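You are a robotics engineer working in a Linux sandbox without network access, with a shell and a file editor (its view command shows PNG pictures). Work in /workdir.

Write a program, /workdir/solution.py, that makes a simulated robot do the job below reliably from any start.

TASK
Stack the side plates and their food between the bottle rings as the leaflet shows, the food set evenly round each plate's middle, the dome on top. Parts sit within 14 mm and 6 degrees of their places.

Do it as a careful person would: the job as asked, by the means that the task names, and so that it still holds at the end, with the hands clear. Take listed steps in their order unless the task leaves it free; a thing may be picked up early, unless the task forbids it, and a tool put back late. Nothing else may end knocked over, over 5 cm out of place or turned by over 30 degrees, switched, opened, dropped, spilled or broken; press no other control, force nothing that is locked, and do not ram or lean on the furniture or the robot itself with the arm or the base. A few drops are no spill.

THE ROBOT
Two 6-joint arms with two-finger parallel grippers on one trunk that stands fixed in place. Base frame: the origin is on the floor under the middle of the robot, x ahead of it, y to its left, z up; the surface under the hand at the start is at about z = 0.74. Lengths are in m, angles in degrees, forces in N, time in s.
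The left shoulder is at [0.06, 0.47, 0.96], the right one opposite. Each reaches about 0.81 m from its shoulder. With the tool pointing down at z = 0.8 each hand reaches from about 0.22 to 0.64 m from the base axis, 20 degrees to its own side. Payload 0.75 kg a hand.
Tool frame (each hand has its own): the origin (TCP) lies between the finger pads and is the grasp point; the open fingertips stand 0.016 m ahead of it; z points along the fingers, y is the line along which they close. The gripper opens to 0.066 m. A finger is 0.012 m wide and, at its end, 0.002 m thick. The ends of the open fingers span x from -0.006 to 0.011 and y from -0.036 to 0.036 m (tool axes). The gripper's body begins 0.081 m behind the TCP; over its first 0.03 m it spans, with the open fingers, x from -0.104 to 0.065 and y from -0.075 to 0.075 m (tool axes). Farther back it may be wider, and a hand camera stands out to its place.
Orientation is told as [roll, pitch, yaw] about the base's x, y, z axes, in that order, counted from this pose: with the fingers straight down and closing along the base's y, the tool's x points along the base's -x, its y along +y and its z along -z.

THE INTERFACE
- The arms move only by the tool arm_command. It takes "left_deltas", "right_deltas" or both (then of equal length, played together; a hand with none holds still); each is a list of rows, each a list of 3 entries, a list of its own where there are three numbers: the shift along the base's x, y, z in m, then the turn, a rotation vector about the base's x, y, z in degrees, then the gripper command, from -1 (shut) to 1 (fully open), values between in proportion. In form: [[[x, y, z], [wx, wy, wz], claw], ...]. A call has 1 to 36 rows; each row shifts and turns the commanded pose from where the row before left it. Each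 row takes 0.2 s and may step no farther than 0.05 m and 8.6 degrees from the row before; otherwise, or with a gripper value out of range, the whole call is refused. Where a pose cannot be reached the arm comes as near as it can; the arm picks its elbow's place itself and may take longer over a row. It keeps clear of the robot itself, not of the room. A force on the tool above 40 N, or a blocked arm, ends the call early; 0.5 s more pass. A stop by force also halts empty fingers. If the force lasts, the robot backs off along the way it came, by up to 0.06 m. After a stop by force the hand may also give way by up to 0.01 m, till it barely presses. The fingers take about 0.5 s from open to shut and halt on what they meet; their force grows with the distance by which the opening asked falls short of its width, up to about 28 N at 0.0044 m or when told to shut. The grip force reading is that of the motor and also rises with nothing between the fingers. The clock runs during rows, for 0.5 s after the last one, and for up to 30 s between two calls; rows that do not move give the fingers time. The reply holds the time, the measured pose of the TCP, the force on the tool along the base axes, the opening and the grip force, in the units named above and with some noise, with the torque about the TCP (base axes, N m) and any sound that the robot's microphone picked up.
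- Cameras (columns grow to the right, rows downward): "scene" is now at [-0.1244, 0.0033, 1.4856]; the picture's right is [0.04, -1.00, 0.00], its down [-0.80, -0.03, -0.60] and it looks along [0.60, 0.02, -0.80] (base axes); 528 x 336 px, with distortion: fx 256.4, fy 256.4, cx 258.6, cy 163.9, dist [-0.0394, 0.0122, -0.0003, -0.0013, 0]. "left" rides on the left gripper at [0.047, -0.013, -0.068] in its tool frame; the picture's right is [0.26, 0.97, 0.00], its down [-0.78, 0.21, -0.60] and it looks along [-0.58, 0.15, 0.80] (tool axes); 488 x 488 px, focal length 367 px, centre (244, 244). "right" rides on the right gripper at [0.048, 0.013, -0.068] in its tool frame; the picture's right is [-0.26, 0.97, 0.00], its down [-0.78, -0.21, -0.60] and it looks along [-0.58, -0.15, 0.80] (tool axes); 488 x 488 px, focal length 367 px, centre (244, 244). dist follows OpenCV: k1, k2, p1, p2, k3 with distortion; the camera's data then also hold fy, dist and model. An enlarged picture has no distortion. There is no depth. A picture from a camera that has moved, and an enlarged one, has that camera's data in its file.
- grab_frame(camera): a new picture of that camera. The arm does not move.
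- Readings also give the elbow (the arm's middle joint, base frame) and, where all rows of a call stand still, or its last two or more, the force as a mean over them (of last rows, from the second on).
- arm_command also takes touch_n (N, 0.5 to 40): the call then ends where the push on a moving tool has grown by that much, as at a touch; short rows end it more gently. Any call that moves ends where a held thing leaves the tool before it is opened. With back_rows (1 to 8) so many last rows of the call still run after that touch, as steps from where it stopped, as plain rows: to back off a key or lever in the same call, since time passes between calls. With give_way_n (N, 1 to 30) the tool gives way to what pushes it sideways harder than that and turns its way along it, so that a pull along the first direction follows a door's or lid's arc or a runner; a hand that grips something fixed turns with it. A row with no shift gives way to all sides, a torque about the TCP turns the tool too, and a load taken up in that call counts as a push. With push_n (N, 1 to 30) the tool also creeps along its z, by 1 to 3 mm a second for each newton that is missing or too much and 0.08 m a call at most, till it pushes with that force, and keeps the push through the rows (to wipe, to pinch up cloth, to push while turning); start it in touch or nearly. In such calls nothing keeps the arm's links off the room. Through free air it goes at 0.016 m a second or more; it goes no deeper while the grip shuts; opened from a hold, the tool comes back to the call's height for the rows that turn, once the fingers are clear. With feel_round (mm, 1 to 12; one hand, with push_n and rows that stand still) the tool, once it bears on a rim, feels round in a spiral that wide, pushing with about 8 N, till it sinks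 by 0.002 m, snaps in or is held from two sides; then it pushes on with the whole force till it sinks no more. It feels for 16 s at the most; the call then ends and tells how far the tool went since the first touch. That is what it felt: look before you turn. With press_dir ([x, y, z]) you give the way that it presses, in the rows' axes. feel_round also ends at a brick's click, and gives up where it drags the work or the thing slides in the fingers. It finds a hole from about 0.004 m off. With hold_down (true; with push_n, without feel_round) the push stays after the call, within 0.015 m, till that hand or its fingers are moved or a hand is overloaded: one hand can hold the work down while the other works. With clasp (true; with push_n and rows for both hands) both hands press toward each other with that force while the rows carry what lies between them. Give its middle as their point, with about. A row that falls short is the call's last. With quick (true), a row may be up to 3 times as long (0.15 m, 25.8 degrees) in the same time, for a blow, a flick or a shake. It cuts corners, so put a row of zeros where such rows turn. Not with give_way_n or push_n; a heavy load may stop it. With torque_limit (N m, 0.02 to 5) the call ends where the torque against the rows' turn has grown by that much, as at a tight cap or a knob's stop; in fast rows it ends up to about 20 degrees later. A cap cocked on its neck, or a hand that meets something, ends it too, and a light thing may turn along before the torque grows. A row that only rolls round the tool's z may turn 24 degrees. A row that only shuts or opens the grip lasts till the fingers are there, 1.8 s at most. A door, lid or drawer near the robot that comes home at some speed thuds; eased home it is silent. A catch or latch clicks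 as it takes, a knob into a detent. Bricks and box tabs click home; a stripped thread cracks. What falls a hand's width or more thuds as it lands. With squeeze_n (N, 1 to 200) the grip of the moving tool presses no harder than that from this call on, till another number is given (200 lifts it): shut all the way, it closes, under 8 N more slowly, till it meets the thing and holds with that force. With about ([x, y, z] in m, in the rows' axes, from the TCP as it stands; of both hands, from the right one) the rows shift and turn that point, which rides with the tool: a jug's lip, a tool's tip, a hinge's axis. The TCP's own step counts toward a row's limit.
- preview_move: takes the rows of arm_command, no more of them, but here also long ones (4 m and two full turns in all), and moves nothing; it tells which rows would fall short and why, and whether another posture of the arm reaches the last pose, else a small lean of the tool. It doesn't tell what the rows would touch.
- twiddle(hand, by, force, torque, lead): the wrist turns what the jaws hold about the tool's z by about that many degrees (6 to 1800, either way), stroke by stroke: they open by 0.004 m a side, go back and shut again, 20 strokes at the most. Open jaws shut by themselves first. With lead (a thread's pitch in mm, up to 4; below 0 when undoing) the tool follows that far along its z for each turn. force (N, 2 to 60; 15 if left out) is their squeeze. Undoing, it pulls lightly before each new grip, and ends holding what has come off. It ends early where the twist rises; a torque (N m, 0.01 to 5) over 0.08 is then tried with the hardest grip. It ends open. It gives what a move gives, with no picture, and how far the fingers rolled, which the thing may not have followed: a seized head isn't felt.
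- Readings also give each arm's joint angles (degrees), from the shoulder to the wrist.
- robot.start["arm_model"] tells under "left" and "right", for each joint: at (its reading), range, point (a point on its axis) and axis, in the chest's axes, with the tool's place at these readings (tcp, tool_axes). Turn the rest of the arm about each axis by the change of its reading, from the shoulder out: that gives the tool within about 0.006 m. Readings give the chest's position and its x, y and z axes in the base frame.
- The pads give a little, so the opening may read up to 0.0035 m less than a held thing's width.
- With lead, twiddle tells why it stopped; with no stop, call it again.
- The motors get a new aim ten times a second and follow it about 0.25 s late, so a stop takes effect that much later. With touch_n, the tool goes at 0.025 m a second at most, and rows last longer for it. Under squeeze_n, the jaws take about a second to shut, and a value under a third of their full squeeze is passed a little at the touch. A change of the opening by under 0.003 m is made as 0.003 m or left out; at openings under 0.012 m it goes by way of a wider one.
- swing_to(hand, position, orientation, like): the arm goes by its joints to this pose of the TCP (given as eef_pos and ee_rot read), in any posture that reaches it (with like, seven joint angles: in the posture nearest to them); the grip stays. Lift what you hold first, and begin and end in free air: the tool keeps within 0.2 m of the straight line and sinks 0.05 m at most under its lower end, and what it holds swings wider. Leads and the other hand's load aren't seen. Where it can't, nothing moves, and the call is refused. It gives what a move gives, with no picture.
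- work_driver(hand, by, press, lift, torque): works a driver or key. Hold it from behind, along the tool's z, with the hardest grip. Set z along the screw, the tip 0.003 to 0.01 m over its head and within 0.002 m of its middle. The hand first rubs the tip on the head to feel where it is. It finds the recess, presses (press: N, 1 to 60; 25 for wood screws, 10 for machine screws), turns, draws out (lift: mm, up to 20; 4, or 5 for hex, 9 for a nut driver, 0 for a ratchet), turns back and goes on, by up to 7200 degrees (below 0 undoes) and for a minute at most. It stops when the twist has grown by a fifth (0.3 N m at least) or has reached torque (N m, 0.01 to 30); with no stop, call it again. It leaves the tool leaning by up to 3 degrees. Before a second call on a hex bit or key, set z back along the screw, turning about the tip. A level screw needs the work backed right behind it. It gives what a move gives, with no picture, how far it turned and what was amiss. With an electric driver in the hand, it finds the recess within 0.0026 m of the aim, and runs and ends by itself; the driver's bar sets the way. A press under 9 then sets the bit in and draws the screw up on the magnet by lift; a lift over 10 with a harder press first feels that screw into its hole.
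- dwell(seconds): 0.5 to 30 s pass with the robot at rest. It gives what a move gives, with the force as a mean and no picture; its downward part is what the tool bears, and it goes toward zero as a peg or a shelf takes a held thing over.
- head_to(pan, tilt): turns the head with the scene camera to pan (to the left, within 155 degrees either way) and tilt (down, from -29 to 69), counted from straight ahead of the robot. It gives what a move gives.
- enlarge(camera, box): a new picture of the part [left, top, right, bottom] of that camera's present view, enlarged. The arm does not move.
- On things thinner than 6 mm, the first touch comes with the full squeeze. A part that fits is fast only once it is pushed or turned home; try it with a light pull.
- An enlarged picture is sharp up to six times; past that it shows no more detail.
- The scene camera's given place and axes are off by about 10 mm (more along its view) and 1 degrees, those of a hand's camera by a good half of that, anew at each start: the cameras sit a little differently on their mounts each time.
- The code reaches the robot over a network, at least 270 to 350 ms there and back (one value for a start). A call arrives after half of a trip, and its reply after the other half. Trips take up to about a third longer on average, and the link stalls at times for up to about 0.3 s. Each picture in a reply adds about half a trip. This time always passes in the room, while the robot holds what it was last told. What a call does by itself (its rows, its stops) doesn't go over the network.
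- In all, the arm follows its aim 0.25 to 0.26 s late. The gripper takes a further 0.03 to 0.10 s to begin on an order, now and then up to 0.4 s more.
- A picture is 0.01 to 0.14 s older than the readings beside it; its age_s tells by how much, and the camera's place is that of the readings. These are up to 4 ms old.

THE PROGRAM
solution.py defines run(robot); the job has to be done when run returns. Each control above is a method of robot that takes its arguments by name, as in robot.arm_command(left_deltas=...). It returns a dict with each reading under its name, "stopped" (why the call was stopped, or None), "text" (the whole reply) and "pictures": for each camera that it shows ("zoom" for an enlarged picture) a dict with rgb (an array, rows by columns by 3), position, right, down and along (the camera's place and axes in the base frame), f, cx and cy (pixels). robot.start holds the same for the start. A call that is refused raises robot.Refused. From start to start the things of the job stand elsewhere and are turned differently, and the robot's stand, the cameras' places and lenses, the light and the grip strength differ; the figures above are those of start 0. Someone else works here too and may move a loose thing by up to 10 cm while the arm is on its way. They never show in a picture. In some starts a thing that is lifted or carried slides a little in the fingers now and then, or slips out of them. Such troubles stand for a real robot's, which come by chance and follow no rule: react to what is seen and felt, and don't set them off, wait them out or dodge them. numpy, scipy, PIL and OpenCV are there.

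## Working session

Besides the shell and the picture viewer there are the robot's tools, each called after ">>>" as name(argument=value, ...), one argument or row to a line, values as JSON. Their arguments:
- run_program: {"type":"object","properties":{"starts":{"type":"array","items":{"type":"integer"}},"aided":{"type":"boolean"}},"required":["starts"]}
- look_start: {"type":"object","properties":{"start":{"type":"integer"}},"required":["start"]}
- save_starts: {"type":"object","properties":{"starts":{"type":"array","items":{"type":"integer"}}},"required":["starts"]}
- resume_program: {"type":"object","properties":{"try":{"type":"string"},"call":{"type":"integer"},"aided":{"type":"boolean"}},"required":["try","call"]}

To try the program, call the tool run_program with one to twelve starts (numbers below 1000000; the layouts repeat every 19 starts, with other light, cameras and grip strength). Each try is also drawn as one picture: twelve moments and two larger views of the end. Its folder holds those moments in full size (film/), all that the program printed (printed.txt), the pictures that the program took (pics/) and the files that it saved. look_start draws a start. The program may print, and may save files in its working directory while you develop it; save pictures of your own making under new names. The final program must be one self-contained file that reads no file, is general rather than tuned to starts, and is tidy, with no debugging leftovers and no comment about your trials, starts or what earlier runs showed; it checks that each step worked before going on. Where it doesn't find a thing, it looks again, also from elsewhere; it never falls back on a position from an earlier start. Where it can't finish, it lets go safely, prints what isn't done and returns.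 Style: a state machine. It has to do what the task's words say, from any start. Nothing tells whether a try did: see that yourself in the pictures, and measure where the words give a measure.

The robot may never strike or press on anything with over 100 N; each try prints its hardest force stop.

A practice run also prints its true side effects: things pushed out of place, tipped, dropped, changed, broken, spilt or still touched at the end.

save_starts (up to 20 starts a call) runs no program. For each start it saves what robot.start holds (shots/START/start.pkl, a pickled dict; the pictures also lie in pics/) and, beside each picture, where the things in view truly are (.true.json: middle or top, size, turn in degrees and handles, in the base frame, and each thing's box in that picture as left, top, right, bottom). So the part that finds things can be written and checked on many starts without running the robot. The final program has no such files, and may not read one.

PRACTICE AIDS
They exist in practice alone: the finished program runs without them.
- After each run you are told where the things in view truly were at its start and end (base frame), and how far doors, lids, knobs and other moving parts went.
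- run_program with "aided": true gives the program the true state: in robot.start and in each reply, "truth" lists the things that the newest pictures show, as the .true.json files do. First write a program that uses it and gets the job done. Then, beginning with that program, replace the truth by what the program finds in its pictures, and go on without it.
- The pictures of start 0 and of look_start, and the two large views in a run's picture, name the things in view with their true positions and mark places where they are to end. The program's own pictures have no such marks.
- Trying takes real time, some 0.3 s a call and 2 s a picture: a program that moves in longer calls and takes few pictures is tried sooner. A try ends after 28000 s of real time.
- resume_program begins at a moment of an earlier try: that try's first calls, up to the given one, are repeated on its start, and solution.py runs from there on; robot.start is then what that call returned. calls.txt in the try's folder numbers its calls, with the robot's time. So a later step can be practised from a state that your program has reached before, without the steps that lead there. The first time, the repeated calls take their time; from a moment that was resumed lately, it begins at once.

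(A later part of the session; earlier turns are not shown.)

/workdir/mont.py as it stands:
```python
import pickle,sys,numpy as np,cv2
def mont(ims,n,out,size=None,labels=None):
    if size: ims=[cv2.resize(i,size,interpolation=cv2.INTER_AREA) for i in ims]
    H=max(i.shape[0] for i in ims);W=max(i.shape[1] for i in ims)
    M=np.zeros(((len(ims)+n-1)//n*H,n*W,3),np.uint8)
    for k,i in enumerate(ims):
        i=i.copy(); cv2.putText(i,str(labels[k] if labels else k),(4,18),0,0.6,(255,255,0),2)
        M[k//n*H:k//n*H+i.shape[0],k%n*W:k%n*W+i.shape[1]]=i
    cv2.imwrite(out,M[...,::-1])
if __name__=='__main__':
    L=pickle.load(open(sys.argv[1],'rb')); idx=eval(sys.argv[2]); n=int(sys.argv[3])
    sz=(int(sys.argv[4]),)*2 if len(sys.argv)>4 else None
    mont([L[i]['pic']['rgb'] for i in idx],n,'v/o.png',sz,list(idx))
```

View /workdir/runs/029_start247/film.png

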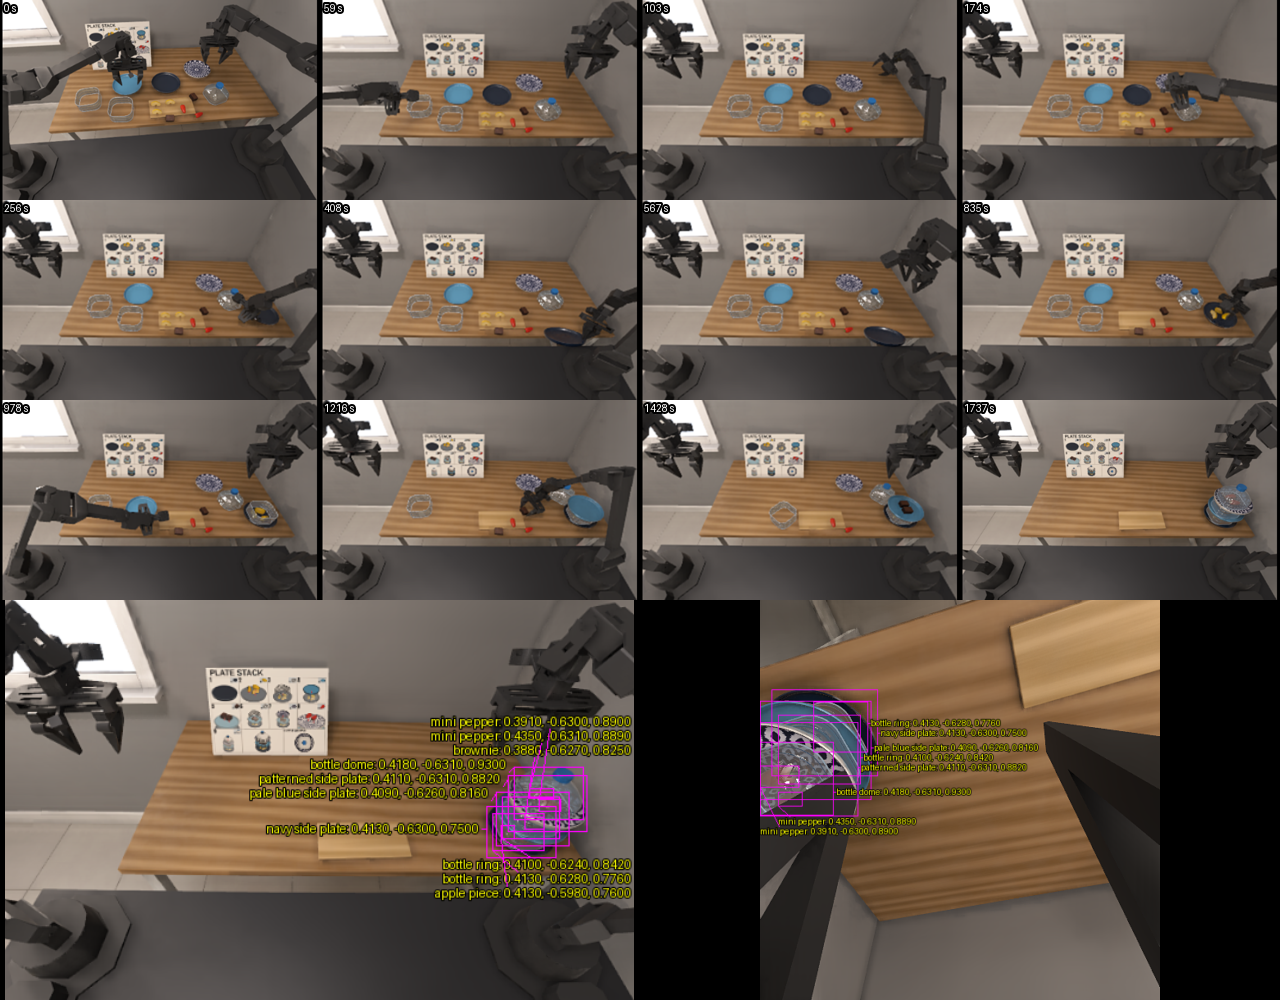

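View /workdir/v/vf29.png

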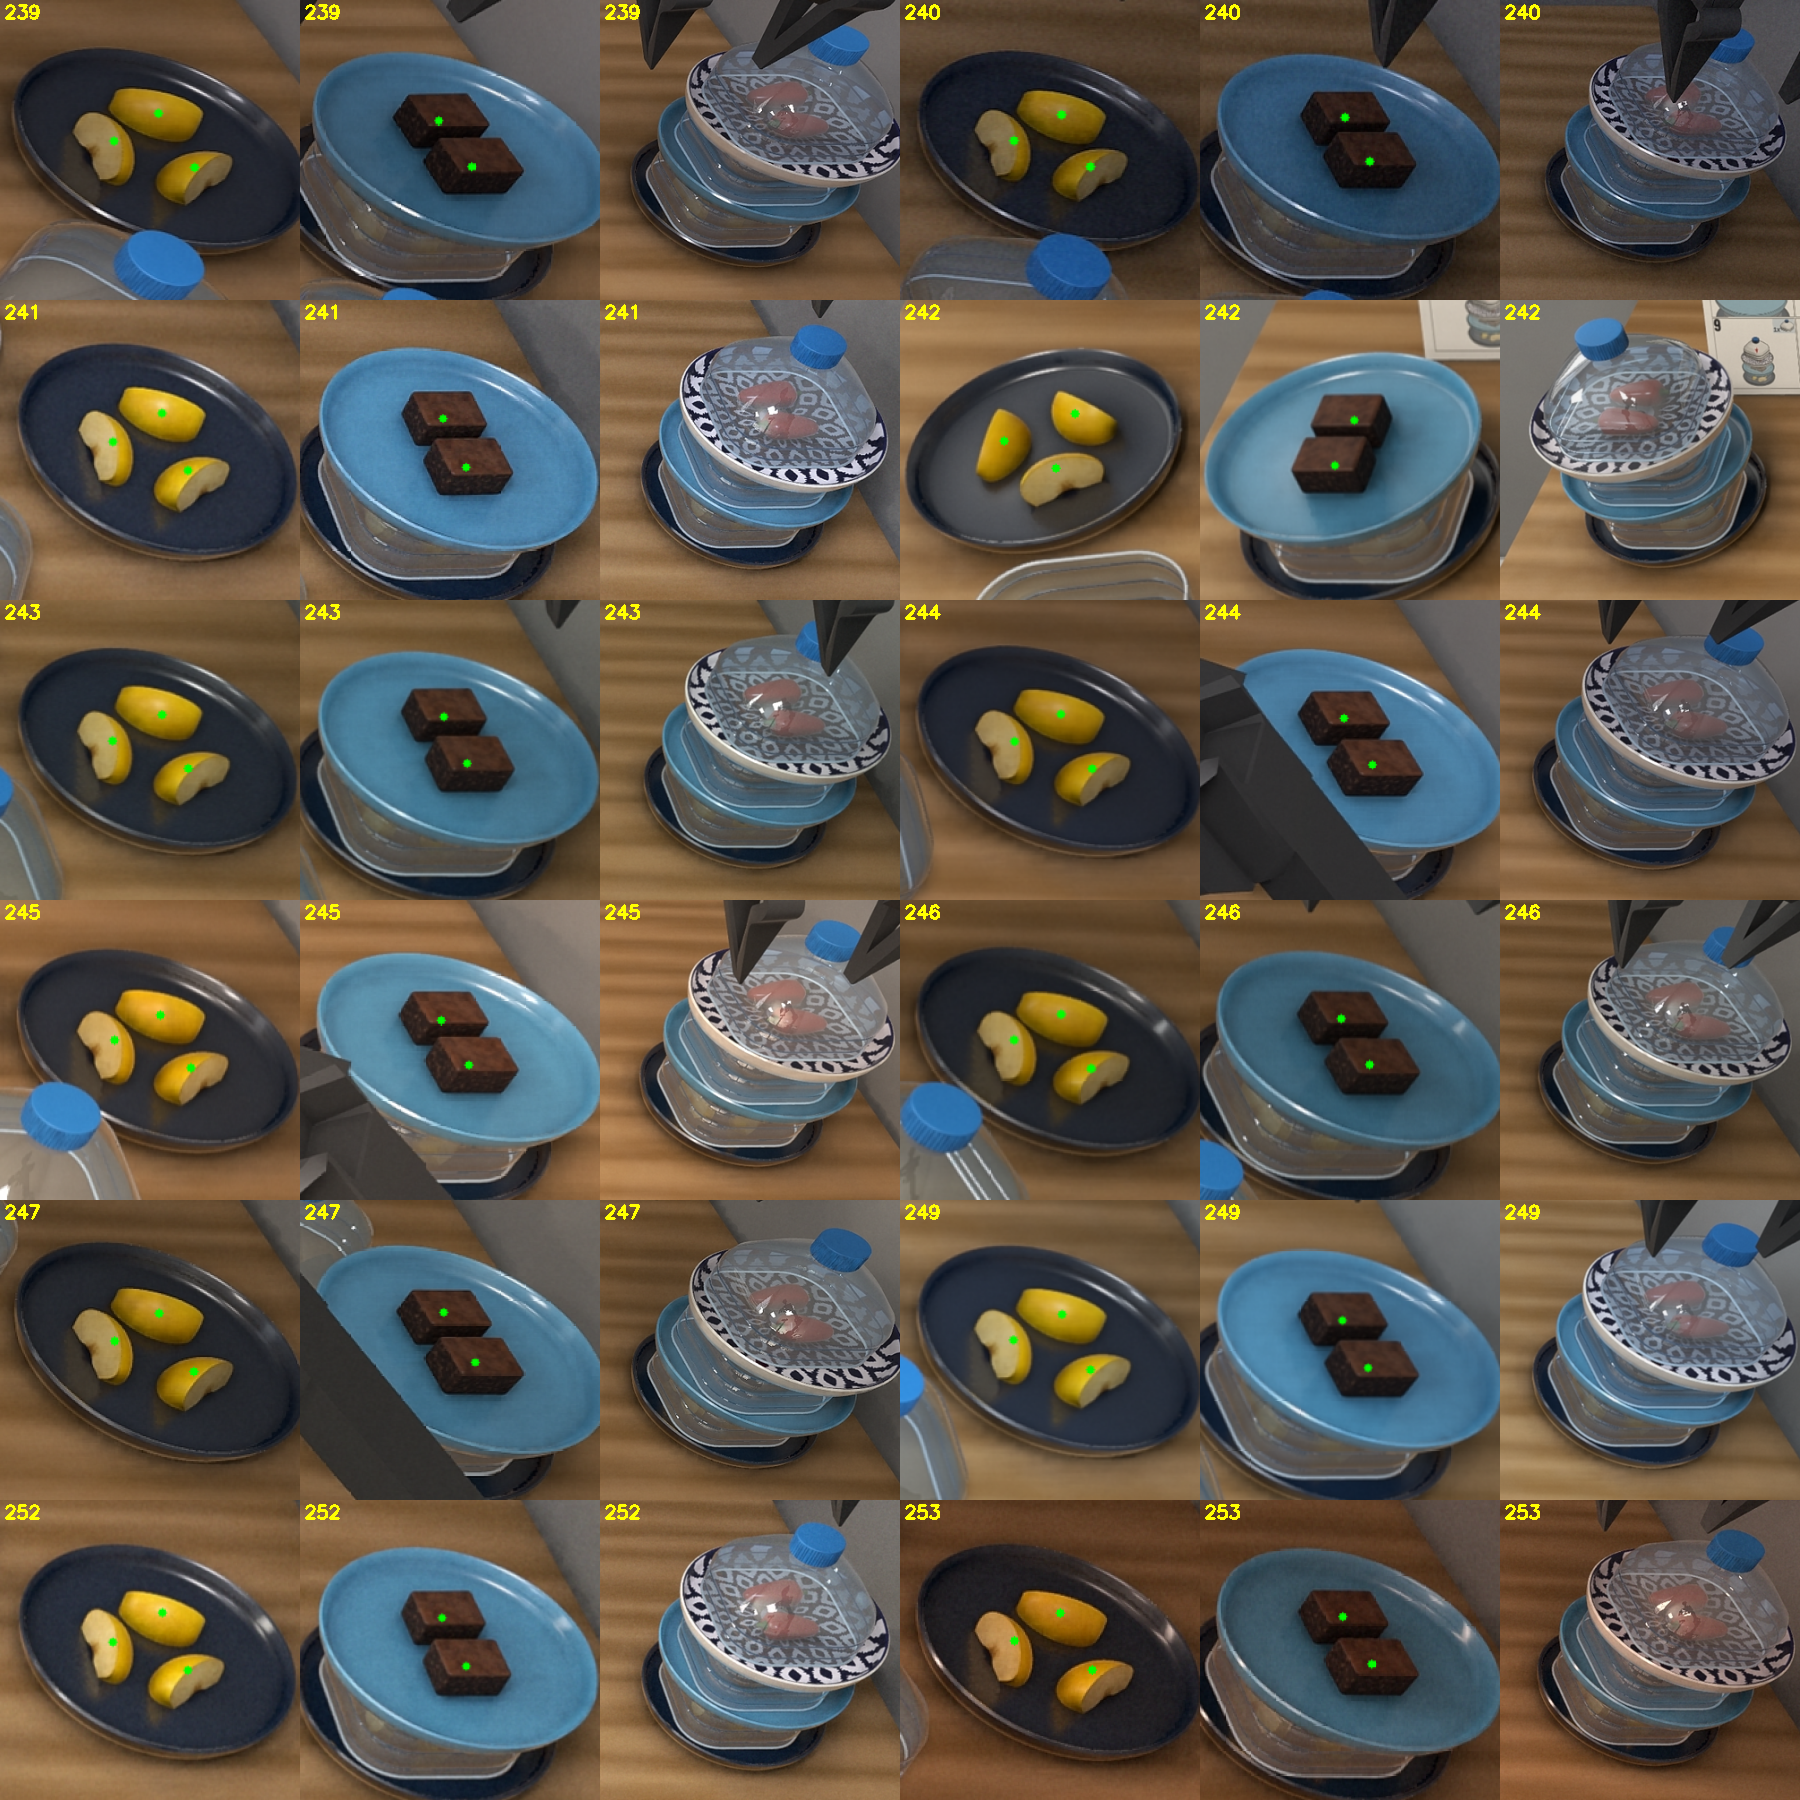

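```bash
cd /workdir && awk 'NR>=1' runs/029_start247/calls.txt | cut -c1-150 | sed -n '55,215p'; ls runs/029_start247/pics | grep png | tr '\n' ' ' | cut -c1-2500
```

```text
55 168.9 s grab_frame
56 174.4 s arm_command
57 174.8 s grab_frame
58 179.8 s arm_command
59 180.2 s grab_frame
60 188.1 s arm_command
61 189.8 s enlarge
62 190.4 s enlarge
63 190.9 s enlarge
64 203.4 s arm_command
65 204.8 s arm_command
66 205.2 s grab_frame
67 205.7 s enlarge
68 206.2 s enlarge
69 206.7 s enlarge
70 207.2 s enlarge
71 207.7 s enlarge
72 209.9 s arm_command
73 211.6 s arm_command
74 212.9 s arm_command
75 215.4 s arm_command
76 216.7 s arm_command
77 217.9 s arm_command
78 219.5 s arm_command
79 221.7 s arm_command
80 222.1 s grab_frame
81 222.7 s enlarge
82 229.0 s arm_command
83 234.7 s arm_command
84 236.2 s arm_command
85 236.5 s grab_frame
86 237.0 s enlarge
87 242.9 s arm_command
88 243.3 s grab_frame
89 243.9 s enlarge
90 249.6 s arm_command
91 250.0 s grab_frame
92 250.4 s enlarge
93 256.4 s arm_command
94 256.9 s grab_frame
95 257.4 s enlarge
96 259.5 s arm_command
97 259.9 s grab_frame
98 260.4 s enlarge
99 266.6 s arm_command
100 271.7 s arm_command
101 272.9 s arm_command
102 273.3 s grab_frame
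103 273.8 s enlarge
104 280.6 s arm_command
105 286.8 s arm_command
106 293.1 s arm_command
107 294.5 s arm_command
108 294.9 s grab_frame
109 295.4 s enlarge
110 302.6 s arm_command
111 309.3 s arm_command
112 313.1 s arm_command
113 314.6 s arm_command
114 317.9 s arm_command
115 320.7 s arm_command
116 321.8 s swing_to
117 323.2 s arm_command
118 323.6 s enlarge
119 324.1 s enlarge
120 324.6 s enlarge
121 325.2 s enlarge
122 326.2 s enlarge
123 331.3 s arm_command
124 336.0 s arm_command
125 336.3 s grab_frame
126 341.0 s arm_command
127 341.4 s grab_frame
128 344.3 s arm_command
129 344.7 s grab_frame
130 352.2 s arm_command
131 357.3 s enlarge
132 357.8 s enlarge
133 358.3 s enlarge
134 358.8 s enlarge
135 365.4 s arm_command
136 366.7 s arm_command
137 367.0 s grab_frame
138 367.5 s enlarge
139 368.4 s enlarge
140 368.9 s enlarge
141 369.4 s enlarge
142 369.9 s enlarge
143 372.6 s arm_command
144 374.7 s arm_command
145 375.9 s arm_command
146 378.5 s arm_command
147 379.8 s arm_command
148 381.2 s arm_command
149 383.6 s arm_command
150 383.9 s grab_frame
151 384.5 s enlarge
152 386.7 s arm_command
153 387.0 s grab_frame
154 387.6 s enlarge
155 395.0 s arm_command
156 401.2 s arm_command
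157 401.6 s grab_frame
158 402.1 s enlarge
159 404.1 s arm_command
160 406.1 s arm_command
161 407.6 s arm_command
162 408.9 s arm_command
163 411.9 s arm_command
164 413.5 s arm_command
165 413.9 s grab_frame
166 414.4 s enlarge
167 420.7 s arm_command
168 421.1 s enlarge
169 421.6 s enlarge
170 422.1 s enlarge
171 422.6 s enlarge
172 429.0 s arm_command
173 429.3 s grab_frame
174 429.8 s enlarge
175 430.8 s enlarge
176 431.3 s enlarge
177 431.8 s enlarge
178 432.3 s enlarge
179 434.6 s arm_command
180 436.3 s arm_command
181 437.5 s arm_command
182 440.0 s arm_command
183 441.5 s arm_command
184 443.9 s arm_command
185 444.2 s grab_frame
186 444.8 s enlarge
187 446.8 s arm_command
188 447.1 s grab_frame
189 447.7 s enlarge
190 455.1 s arm_command
191 461.4 s arm_command
192 461.7 s grab_frame
193 462.2 s enlarge
194 464.2 s arm_command
195 466.3 s arm_command
196 467.8 s arm_command
197 469.3 s arm_command
198 472.4 s arm_command
199 473.9 s arm_command
200 474.3 s grab_frame
201 474.9 s enlarge
202 482.1 s arm_command
203 482.5 s enlarge
204 483.0 s enlarge
205 483.5 s enlarge
206 484.0 s enlarge
207 490.8 s arm_command
208 492.1 s arm_command
209 492.4 s grab_frame
210 492.9 s enlarge
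211 493.9 s enlarge
212 494.4 s enlarge
213 494.9 s enlarge
214 495.4 s enlarge
215 497.5 s arm_command
000_left.png 000_right.png 000_scene.png 008_zoom.png 009_zoom.png 010_zoom.png 011_zoom.png 014_left.png 017_left.png 019_left.png 022_left.png 025_left.png 028_left.png 031_left.png 034_left.png 036_left.png 039_left.png 042_left.png 050_right.png 054_right.png 057_right.png 061_right.png 064_right.png 067_right.png 070_right.png 074_right.png 076_right.png 079_right.png 081_right.png 084_zoom.png 085_zoom.png 086_zoom.png 090_right.png 091_zoom.png 092_zoom.png 093_zoom.png 094_zoom.png 095_zoom.png 105_right.png 106_zoom.png 111_right.png 112_zoom.png 115_right.png 116_zoom.png 118_right.png 119_zoom.png 122_right.png 123_zoom.png 125_right.png 126_zoom.png 131_right.png 132_zoom.png 138_right.png 139_zoom.png 150_zoom.png 151_zoom.png 152_zoom.png 153_zoom.png 154_zoom.png 157_right.png 160_right.png 162_right.png 164_zoom.png 165_zoom.png 166_zoom.png 167_zoom.png 171_right.png 172_zoom.png 173_zoom.png 174_zoom.png 175_zoom.png 176_zoom.png 184_right.png 185_zoom.png 188_right.png 189_zoom.png 192_right.png 193_zoom.png 201_right.png 202_zoom.png 204_zoom.png 205_zoom.png 206_zoom.png 207_zoom.png 209_right.png 211_zoom.png 212_zoom.png 213_zoom.png 214_zoom.png 215_zoom.png 222_right.png 223_zoom.png 225_right.png 226_zoom.png 230_right.png 231_zoom.png 238_right.png 239_zoom.png 242_zoom.png 243_zoom.png 244_zoom.png 245_zoom.png 248_right.png 249_zoom.png 250_zoom.png 251_zoom.png 252_zoom.png 253_zoom.png 259_right.png 260_zoom.png 263_right.png 264_zoom.png 269_right.png 270_zoom.png 279_right.png 280_zoom.png 283_zoom.png 284_zoom.png 285_zoom.png 286_zoom.png 287_zoom.png 291_right.png 294_right.png 296_right.png 299_zoom.png 300_zoom.png 301_zoom.png 302_zoom.png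 305_right.png 306_zoom.png 307_zoom.png 308_zoom.png 309_zoom.png 310_zoom.png 317_right.png 318_zoom.png 323_right.png 324_zoom.png 331_right.png 332_zoom.png 334_zoom.png 335_zoom.png 336_zoom.png 337_zoom.png 340_right.png 341_zoom.png 342_zoom.png 343_zoom.png 344_zoom.png 345_zoom.png 354_right.png 355_zoom.png 358_right.png 359_zoom.png 372_right.png 373_zoom.png 375_zoom.png 376_zoom.png 377_zoom.png 378_zoom.png 382_right.png 383_zoom.png 384_zoom.png 385_zoom.png 386_zoom.png 387_zoom.png 394_right.png 395_zoom.png 398_right.png 399_zoom.png 406_right.png 407_zoom.png 410_zoom.png 411_zoom.png 412_zoom.png 413_zoom.png 416_right.png 417_zoom.png 418_zoom.png 419_zoom.png 420_zoom.png 421_zoom.png 430_right.png 431_zoom.png 434_right.png 435_zoom.png 444_right.png 445_zoom.p
```

```bash
cd /workdir && wc -l src/* && cat src/p9*
```

```text
   115 src/dev.py
   134 src/p1_geometry.py
   155 src/p2_robot.py
   162 src/p3_shapes.py
   301 src/p4_vision.py
   525 src/p5_survey.py
   267 src/p6_body.py
   126 src/p7_calibration.py
   319 src/p8_planner.py
   510 src/p9_job.py
  2614 total


# ---------------------------------------------------------------- the job

RING_HEIGHT = 0.06
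STOREY = PLATE_FLOOR + RING_HEIGHT
PLACE_TOLERANCE, TURN_TOLERANCE = 14 * MM, 6 * DEG
MOST_MOVES, MOST_TRIES, MOST_MISHAPS = 70, 10, 25
MOST_INSPECTIONS, MOST_SEARCHES, MOST_DEAD_ENDS = 60, 4, 2
STRAY_REACH = 0.12
DROPS = {0: 0.0, 2 * MM: 2.0, 4 * MM: 5.0, 7 * MM: 9.0}


@dataclass(eq=False)
class Place:
    """A place in the leaflet's stack: `radius` and `bearing` count from its plate's middle."""
    shape: Shape
    storey: int
    radius: float = 0.0
    bearing: float = 0.0
    yaw: float = 0.0
    tries: int = 0
    filled: bool = False

    def goal(self, middle):
        support = TABLE_Z + self.storey * STOREY + PLATE_FLOOR * (self.shape not in PLATES)
        spot = middle[:2] + self.radius * np.array([np.cos(self.bearing), np.sin(self.bearing)])
        return level_pose(self.shape, spot, self.yaw, support)

    def misfit(self, thing, goal):
        """How far a thing is off this place, as a share of what the task allows."""
        off = distance(thing, Thing(self.shape, goal)) / PLACE_TOLERANCE
        turned = tilt(thing.pose) if self.shape is not PEPPER else 0
        if self.shape.symmetry:
            period = 2 * np.pi / self.shape.symmetry
            turned = np.hypot(turned, wrapped(heading(thing.pose) - self.yaw, period))
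        return max(off / (3 if self.shape is NAVY else 1), turned / TURN_TOLERANCE)

    def allowance(self):
        """The misfit that is let pass: little at first, more where setting it right fails."""
        return 0.9 if self.filled else min(0.4 + 0.1 * self.tries, 0.85)


def leaflet():
    def round_the_middle(shape, storey, radius, bearings, yaw):
        return [Place(shape, storey, radius, bearing * DEG, (bearing + yaw) * DEG)
                for bearing in bearings]

    return [Place(NAVY, 0), *round_the_middle(APPLE, 0, 0.030, (330, 90, 210), 90), Place(RING, 0),
            Place(BLUE, 1), *round_the_middle(BROWNIE, 1, 0.023, (0, 180), 90), Place(RING, 1),
            Place(PATTERNED, 2), *round_the_middle(PEPPER, 2, 0.021, (0, 180), -90), Place(DOME, 2)]


class State(enum.Enum):
    START = enum.auto()
    CALIBRATE = enum.auto()
    SURVEY = enum.auto()
    DECIDE = enum.auto()
    INSPECT = enum.auto()
    SEARCH = enum.auto()
    APPROACH = enum.auto()
    GRIP = enum.auto()
    LIFT = enum.auto()
    CARRY = enum.auto()
    SET_DOWN = enum.auto()
    CHECK = enum.auto()
    RECOVER = enum.auto()
    FINISH = enum.auto()
    DONE = enum.auto()


class Job:
    """The state machine. Each state is the method of its name, and gives the next state."""

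    def __init__(self, robot):
        self.body = Body(robot)
        self.scene = Scene()
        self.places = leaflet()
        self.site = None
        self.place = None
        self.move = None
        self.holding = False
        self.moves = self.inspections = self.searches = self.dead_ends = self.mishaps = 0
        self.trouble = None

    def run(self):
        """Steps through the states. A refused call or a fit that breaks down is a mishap, too."""
        state = State.START
        while state is not State.DONE:
            try:
                state = getattr(self, state.name.lower())()
            except (Mishap, self.body.robot.Refused, ValueError, IndexError, cv2.error) as mishap:
                subject = f' ({self.move.thing.shape.name})' if self.move else ''
                print(f'{state.name.lower()}{subject}: {mishap}')
                self.mishaps += 1
                self.trouble = mishap
                state = State.DONE if state is State.FINISH else State.RECOVER

    # ---- shared steps

    def ground(self):
        if self.scene.table is None:
            return Ground(trunk_heights()).blanketed()
        return self.scene.ground(self.move.thing if self.holding else None)

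    def park(self):
        for arm in self.body.arms:
            rest = pose([0.29, 0.36 * arm.side, 1.16], DOWN)
            if deviation(arm.tool, rest) > 0.04:
                self.body.travel(arm, rest, self.ground().blanketed(),
                                 margins=(0.05, 0.024, 0.012, 0.004))
            if not arm.in_step:
                self.body.take_step(arm)
            if arm.claw < 1:
                self.body.grip(arm, FULL_OPENING)

    def table_view(self):
        tiles = [square_grid(0.25, 0.25, 1.15 * X, 0.9 * Y) + [0.53, y, TABLE_Z]
                 for y in (0.52, -0.52, 0)]
        if self.site is not None:
            tiles.append(circle(0.1, TABLE_Z) + np.r_[self.site, 0])
            tiles[-1][::2, 2] += 2.5 * STOREY
        pictures = [self.body.overview] + [self.body.scene_picture(tile) for tile in tiles]
        return self.body.hide_arms(top_view(pictures, self.body.head), 4)

    def first_look(self):
        """Forgets all, and finds the table and the things anew.

        The food comes last, when the leaflet is mapped as a wall: it has pictures of food.
        """
        view = self.table_view()
        scene = self.scene = Scene()
        scene.table = map_table(view)
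        scene.table = map_table(view, scene.discover(view, food=[]))
        scene.discover(view)
        for thing in scene.things:
            thing.doubtful = not is_sure(thing) or is_toppled(thing)
        return view

    def close_views(self, frame):
        """Views of the moved thing at this pose, from its hand's camera and from the head."""
        points = apply(frame, self.move.thing.shape.skin[::9])
        return [self.body.hand_view(self.move.arm), self.body.scene_view(points)]

    def views_from_sides(self, arm, point, count):
        ground = self.ground().blanketed()
        return list(self.body.tour(arm, vantages(arm, point, ground, count), ground))

    def measure_hold(self):
        """Checks that the thing is in the hand, and finds how far it has swung in the fingers."""
        move, shape = self.move, self.move.thing.shape
        views = self.close_views(move.arm.tool @ inverse(move.hold))
        if not move.is_held():
            raise Mishap(f'the {shape.name} is no longer between the fingers')
        if shape in PLATES:
            move.allow_for_droop()
        squash = move.arm.opening + MM / 2 if shape is BROWNIE else move.width
        move.thing.place(fit_in_hand(shape, move.arm.tool, move.hold, squash / move.width, views))
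        before, move.hold = move.hold, inverse(move.thing.pose) @ move.arm.tool
        return np.linalg.norm(twist_between(before, move.hold)[3:])

    def release_plan(self, goal):
        """The cost, tool pose and opening with which the thing, as it is held, is let go there."""
        move, ground, plans = self.move, self.ground(), []
        handling = replace(HANDLING[move.thing.shape], holds=[(move.hold, move.width, 0.0)])
        for drop, price in DROPS.items():
            costs, frames, openings = rate_holds(move.arm, handling, raised(goal, drop), ground,
                                                 RELEASE_SPARES, [price])
            plans.append((costs[0], frames[0] @ move.hold, openings[0]))
        return min(plans, key=lambda plan: plan[0])

    def building_site(self):
        """The lowest plate's middle once it is in use, else the best place for that plate."""
        scene, navy = self.scene, self.scene.of(NAVY)[0]
        if self.places[0].filled and (np.linalg.norm(navy.centre[:2] - self.site) < 0.035
                                      or any(bears(navy, other) for other in scene.besides(navy))):
            return navy.centre[:2]
        return choose_site(self.body.arms, scene.things, scene.table)

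    def next_place(self):
        """The first place that is not filled, its goal pose, and the things that are stacked.

        What stands on a plate is centred between that plate's middle and the stack's axis.
        """
        stacked, middle = [], self.site
        for _, group in itertools.groupby(self.places, lambda place: (place.shape, place.storey)):
            empty = []
            for place in group:
                goal = place.goal(self.site if place.shape in PLATES else middle)
                fitting = [thing for thing in self.scene.of(place.shape)
                           if place.misfit(thing, goal) < place.allowance()]
                place.filled = bool(fitting)
                stacked += fitting[:1]
                empty += [] if fitting else [(place, goal)]
            if empty:
                return *empty[0], stacked
            if place.shape in PLATES:
                middle = (stacked[-1].centre[:2] + self.site) / 2
        return None, None, stacked

    def tasks(self, goal, loose):
        """Lists of (thing, goal) to choose from, the more welcome list first.

        What lies astray on the stack, or is trapped by it, comes first, from the top down.
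        """
        wanted = [thing for thing in loose if thing.shape is self.place.shape]
        strays = [thing for thing in loose
                  if thing.trapped or reach_toward(thing, self.site) < 0.08]
        if not strays or self.place.shape is NAVY:
            return [[(thing, goal) for thing in wanted]]
        tops = {thing: thing.skin()[:, 2].max() for thing in strays}
        upper = [thing for thing in strays if tops[thing] > max(tops.values()) - 0.01]
        room = apply(goal, self.place.shape.skin)
        fitting = [thing for thing in upper if thing in wanted
                   and self.scene.table.bearing(set(strays) - {thing}).gap(room, 0) > 0]
        return [[(thing, goal) for thing in fitting], [(thing, None) for thing in upper]]

    def best_move(self, tasks, without=(), keep_clear=()):
        """The best move of the first list that has one, as if the things `without` were gone."""
        scene, arms, keep_clear = self.scene, self.body.arms, [self.site, *keep_clear]
        for choice in tasks:
            move = cheapest(
                plan_move(arms, thing, goal, scene.ground(thing, *without), keep_clear)
                for thing, goal in choice
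                if not any(bears(thing, other) for other in scene.besides(thing, *without)))
            if move:
                return move
        return None

    def clearing_move(self, tasks, loose, stacked):
        """A move that sets aside a thing, if need be off the stack, that blocks all the tasks."""
        blocked = [thing for thing, _ in tasks[-1]]
        points = [thing.centre for thing in blocked] + [self.site]
        near = sorted((thing for thing in loose if thing not in blocked),
                      key=lambda thing: min(reach_toward(thing, point) for point in points))[:6]
        suspects = near + sorted(stacked, key=lambda thing: -thing.centre[2])
        for count in range(1, len(suspects) + 1):
            if self.best_move(tasks, suspects[:count]):
                for thing in blocked:
                    thing.trapped |= count > len(near)
                culprits = suspects[len(near):count] or suspects[count - 1::-1]
                return self.best_move([[(thing, None)] for thing in culprits], (), points)
        return None

    def dead_end(self, blocked):
        """No hand can take these things. They may have been mistaken, so they are sought anew."""
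        self.dead_ends += 1
        if self.dead_ends > MOST_DEAD_ENDS:
            return self.give_up(f'no hand can bring the {self.place.shape.name} to its place')
        for thing in blocked:
            self.scene.dismiss(thing)
        return State.SURVEY

    def give_up(self, trouble):
        self.trouble = trouble
        return State.FINISH

    # ---- states

    def start(self):
        """Takes the hands out of the head's sight, and faces the table."""
        self.park()
        self.body.face_table(0, 48)
        return State.CALIBRATE

    def calibrate(self):
        """Learns where the cameras and the hands truly are, from the large things on the table."""
        for rig in [self.body.head] + self.body.arms:
            rig.offset[:] = 0
        view = self.first_look()
        landmarks = [thing for thing in self.scene.things
                     if thing.shape in LANDMARKS and is_sure(thing)]
        if len(landmarks) < 3:
            raise Mishap('too few things show on the table')
        for thing in landmarks:
            thing.place(level_pose(thing.shape, thing.centre, heading(thing.pose), TABLE_Z))
        pairs = [(view, thing) for thing in landmarks]
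        adjust(pairs, {self.body.head: Head.SPREAD, **dict.fromkeys(landmarks, LEVEL)}, 8 * MM)
        for arm in self.body.arms:
            pairs += calibrate_arm(self.body, arm, landmarks, self.ground())
            self.park()
        adjust_all(self.body, pairs, 1 + 0.1 * self.mishaps)
        self.body.calibrated = True
        self.first_look()
        return State.DECIDE

    def survey(self):
        """With the hands out of the way, checks what is believed and looks for what is missing."""
        self.park()
        view = self.table_view()
        self.scene.check(view)
        for thing in self.scene.discover(view):
            thing.doubtful = thing.shape is not BOARD
        return State.DECIDE

    def decide(self):
        """Compares what stands with the leaflet, and chooses the next move."""
        scene = self.scene
        self.move = None
        if scene.doubtful():
            return State.INSPECT
        if scene.lacking():
            return State.SEARCH
        self.site = self.building_site()
        self.place, goal, stacked = self.next_place()
        if self.place is None:
            self.trouble = None
            return State.FINISH
        if self.moves == MOST_MOVES or self.place.tries == MOST_TRIES:
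            return self.give_up(f'the {self.place.shape.name} does not stay in its place')
        loose = scene.besides(*stacked, *scene.of(BOARD))
        tasks = self.tasks(goal, loose)
        self.move = self.best_move(tasks)
        if not self.move:
            for thing, _ in tasks[-1]:
                thing.doubtful = not thing.seen_close
            if scene.doubtful():
                return State.INSPECT
            self.move = self.clearing_move(tasks, loose, stacked)
        if not self.move:
            return self.dead_end([thing for thing, _ in tasks[-1]])
        self.moves += 1
        return State.APPROACH

    def inspect(self):
        """Looks from several sides at a thing that is in doubt, and for it round about."""
        scene = self.scene
        thing = min(scene.doubtful(), key=lambda thing: (thing.shape in FOOD, thing.centre[2]))
        self.inspections += 1
        if self.inspections > MOST_INSPECTIONS:
            return self.give_up(f'the {thing.shape.name} cannot be made out')
        views = [self.body.scene_view(thing.centre + circle(STRAY_REACH + thing.shape.radius, 0))]
        for arm in sorted(self.body.arms, key=lambda arm: -arm.side * thing.centre[1]):
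            if len(views) < 3:
                views += self.views_from_sides(arm, thing.centre, 3)
                self.park()
        if is_sure(thing) and not enough_shows(thing.shape, scene.shows(thing, views)):
            thing.doubtful, thing.seen_close = False, True
        elif not scene.measure(thing, views, STRAY_REACH):
            scene.dismiss(thing)
        return State.SURVEY

    def search(self):
        """Looks for what is missing with the hands' cameras, and then again with the head's."""
        scene = self.scene
        self.searches += 1
        if self.searches > MOST_SEARCHES:
            return self.give_up('not found: ' + ', '.join(shape.name for shape in scene.lacking()))
        scene.mirages.clear()
        for arm in self.body.arms:
            for x, y in itertools.product((0.36, 0.58), (0.1, 0.35, 0.6)):
                point = np.array([x, y * arm.side, TABLE_Z])
                for view in self.views_from_sides(arm, point, 1) if scene.lacking() else []:
                    for thing in scene.discover(view):
                        thing.doubtful = True
                        if not is_sure(thing):
                            scene.things.remove(thing)
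            self.park()
        return State.SURVEY

    def approach(self):
        """Hovers over the thing and looks, till it lies where the grasp was planned for."""
        body, scene, arm, thing = self.body, self.scene, self.move.arm, self.move.thing
        for _ in range(4):
            hover = backed(self.move.start @ self.move.hold, HOVER)
            body.travel(arm, hover, scene.ground())
            body.settle(arm, hover, 3 * MM)
            before = thing.pose
            if not scene.measure(thing, self.close_views(before)):
                raise Mishap(f'the {thing.shape.name} is not where it was seen')
            change = twist_between(before, thing.pose)
            self.move.start = thing.pose @ inverse(before) @ self.move.start
            if np.linalg.norm(change[:3]) < 4 * MM and np.linalg.norm(change[3:]) < 6 * DEG:
                scene.check(self.table_view(), thing)
                if scene.doubtful():
                    self.move = None
                return State.GRIP if self.move else State.SURVEY
            plan = Pickup(arm, thing, scene.ground(thing)).transfer(self.move.goal)
            if not np.isfinite(plan.cost):
                break
            self.move = plan
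        raise Mishap(f'there is no sure grasp on the {thing.shape.name}')

    def grip(self):
        """Goes down round the thing, shuts the fingers, and checks their opening."""
        body, move, arm = self.body, self.move, self.move.arm
        grasp = move.start @ move.hold
        body.grip(arm, move.opening)
        body.settle(arm, backed(grasp, 0.035), 2 * MM)
        body.descend(arm, grasp)
        move.hold = inverse(move.start) @ arm.tool
        body.grip(arm, 0, squeeze_n=HANDLING[move.thing.shape].squeeze)
        if not move.is_held():
            raise Mishap(f'the fingers did not close on the {move.thing.shape.name}')
        move.width = max(move.width, arm.opening)
        self.holding = True
        return State.LIFT

    def lift(self):
        """Raises the thing a little, and checks that it has come along."""
        arm, shape = self.move.arm, self.move.thing.shape
        off_prop = self.move.start[:3, 2] * [0.04, 0.04, 0] * is_propped(self.move.thing)
        self.body.slide(arm, shifted(arm.tool, 0.03 * Z + off_prop))
        if self.measure_hold() > (6 + self.mishaps / 2) * DEG and shape in PLATES:
            raise Mishap(f'the {shape.name} hangs loosely in the fingers')
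        return State.CARRY

    def carry(self):
        """Brings the thing over its goal, and looks there how it lies in the hand."""
        body, move, arm = self.body, self.move, self.move.arm
        for _ in range(4):
            cost, tool, _ = self.release_plan(move.goal)
            if not np.isfinite(cost):
                break
            hover = raised(tool, 0.035)
            body.travel(arm, hover, self.ground(), move.load(), HANDLING[move.thing.shape].pace)
            body.settle(arm, hover, 2.5 * MM)
            self.measure_hold()
            cost, corrected, _ = self.release_plan(move.goal)
            change = twist_between(tool, corrected)
            if np.isfinite(cost) and np.abs(change / np.r_[[6 * MM] * 3, [5 * DEG] * 3]).max() < 1:
                return State.SET_DOWN
        raise Mishap(f'the {move.thing.shape.name} cannot be set down as it is held')

    def set_down(self):
        """Lowers the thing onto its goal, lets go, and draws the hand back."""
        body, move, arm = self.body, self.move, self.move.arm
        _, tool, opening = self.release_plan(move.goal)
        body.settle(arm, raised(tool, 0.028), 2.5 * MM)
        body.descend(arm, raised(tool, 5 * MM))
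        body.slide(arm, raised(tool, -0.5 * MM), free=False)
        body.grip(arm, opening)
        self.holding = False
        self.place.tries += move.thing.shape is self.place.shape
        move.thing.place(arm.tool @ inverse(move.hold))
        move.thing.doubtful, move.thing.trapped, move.thing.usual_misfit = True, False, 0.0
        body.slide(arm, backed(arm.tool, HOVER), free=False)
        return State.CHECK

    def check(self):
        """Measures where the thing, and all that lies by it, has come to rest."""
        scene, moved = self.scene, self.move.thing
        self.body.grip(self.move.arm, FULL_OPENING)
        views = self.close_views(moved.pose)
        scene.measure(moved, views)
        for thing in scene.besides(moved, *scene.of(BOARD)):
            if distance(thing, moved) < 0.08 and scene.shows(thing, views[:1]) > 0.8:
                scene.measure(thing, views)
        scene.mirages.clear()
        self.move = None
        return State.SURVEY

    def recover(self):
        """Gets the hand clear; what it still holds goes down on the nearest free spot."""
        if self.mishaps > MOST_MISHAPS:
            return State.FINISH
        if self.move:
            self.move.arm.failed_grasps.append(self.move.start @ self.move.hold)
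        if self.holding and self.move.is_held() and self.move.rescues < 2:
            return self.rescue()
        self.let_go()
        return State.SURVEY if self.body.calibrated else State.START

    def rescue(self):
        """Gives the held thing a new goal: back where it lay, or a free spot near by."""
        move = self.move
        move.rescues += 1
        self.body.slide(move.arm, raised(move.arm.tool, 0.01), free=False)
        self.measure_hold()
        shape, frame, spots = move.thing.shape, move.thing.pose, [move.start]
        for axes in [np.eye(3), frame[:3, :3]] if is_askew(move.thing) else [np.eye(3)]:
            spots += free_spots(shape, self.ground(), [self.site], [move.arm.shoulder], axes)
        move.goal = min(spots, key=lambda spot: self.release_plan(spot)[0]
                        + 10 * np.linalg.norm((spot - frame)[:3, 3]))
        return State.CARRY

    def let_go(self):
        """Opens the hand, as low down as it can be, and draws it back."""
        move, self.move = self.move, None
        if move is None:
            return
        arm, thing = move.arm, move.thing
        if self.holding:
            self.holding = False
            ground, frame = self.scene.ground(thing), arm.tool @ inverse(move.hold)
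            fall = np.clip(ground.gap(apply(frame, thing.shape.skin), 0), 0, frame[2, 3] - TABLE_Z)
            thing.place(raised(frame, -fall))
            thing.doubtful = True
            if move.is_held():
                room = ground.gap(apply(arm.tool, tool_skin(arm.opening)), 2 * MM)
                sink = max(min(fall, room) - 3 * MM, 0)
                self.body.slide(arm, raised(arm.tool, -sink), free=False)
        self.body.grip(arm, max(arm.opening, move.width + 12 * MM))
        self.body.slide(arm, backed(arm.tool, HOVER), free=False)

    def finish(self):
        """Tells what is done, and leaves the hands empty and clear."""
        if self.trouble is None:
            print('The stack is complete.')
        else:
            left = itertools.dropwhile(lambda place: place.filled, self.places)
            names = ', '.join(place.shape.name for place in left) or 'the last check'
            print(f'Not done ({self.trouble}). Still open: {names}.')
        self.let_go()
        self.park()
        return State.DONE


def run(robot):
    Job(robot).run()
```

```bash
cd /workdir && python3 - <<'E'
import cv2,glob,os
from mont import mont
R='runs/029_start247/pics/'
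names=['090_right','105_right','106_zoom','111_right','112_zoom','115_right','116_zoom','118_right','119_zoom','122_right','123_zoom','125_right','126_zoom','131_right','132_zoom','138_right','139_zoom','150_zoom','151_zoom','157_right','184_right','185_zoom','192_right','193_zoom']
ims=[cv2.imread(R+n+'.png')[...,::-1].copy() for n in names]
mont(ims,6,'v/m247.png',(290,250),names)
E
```

```text
(no output)
```

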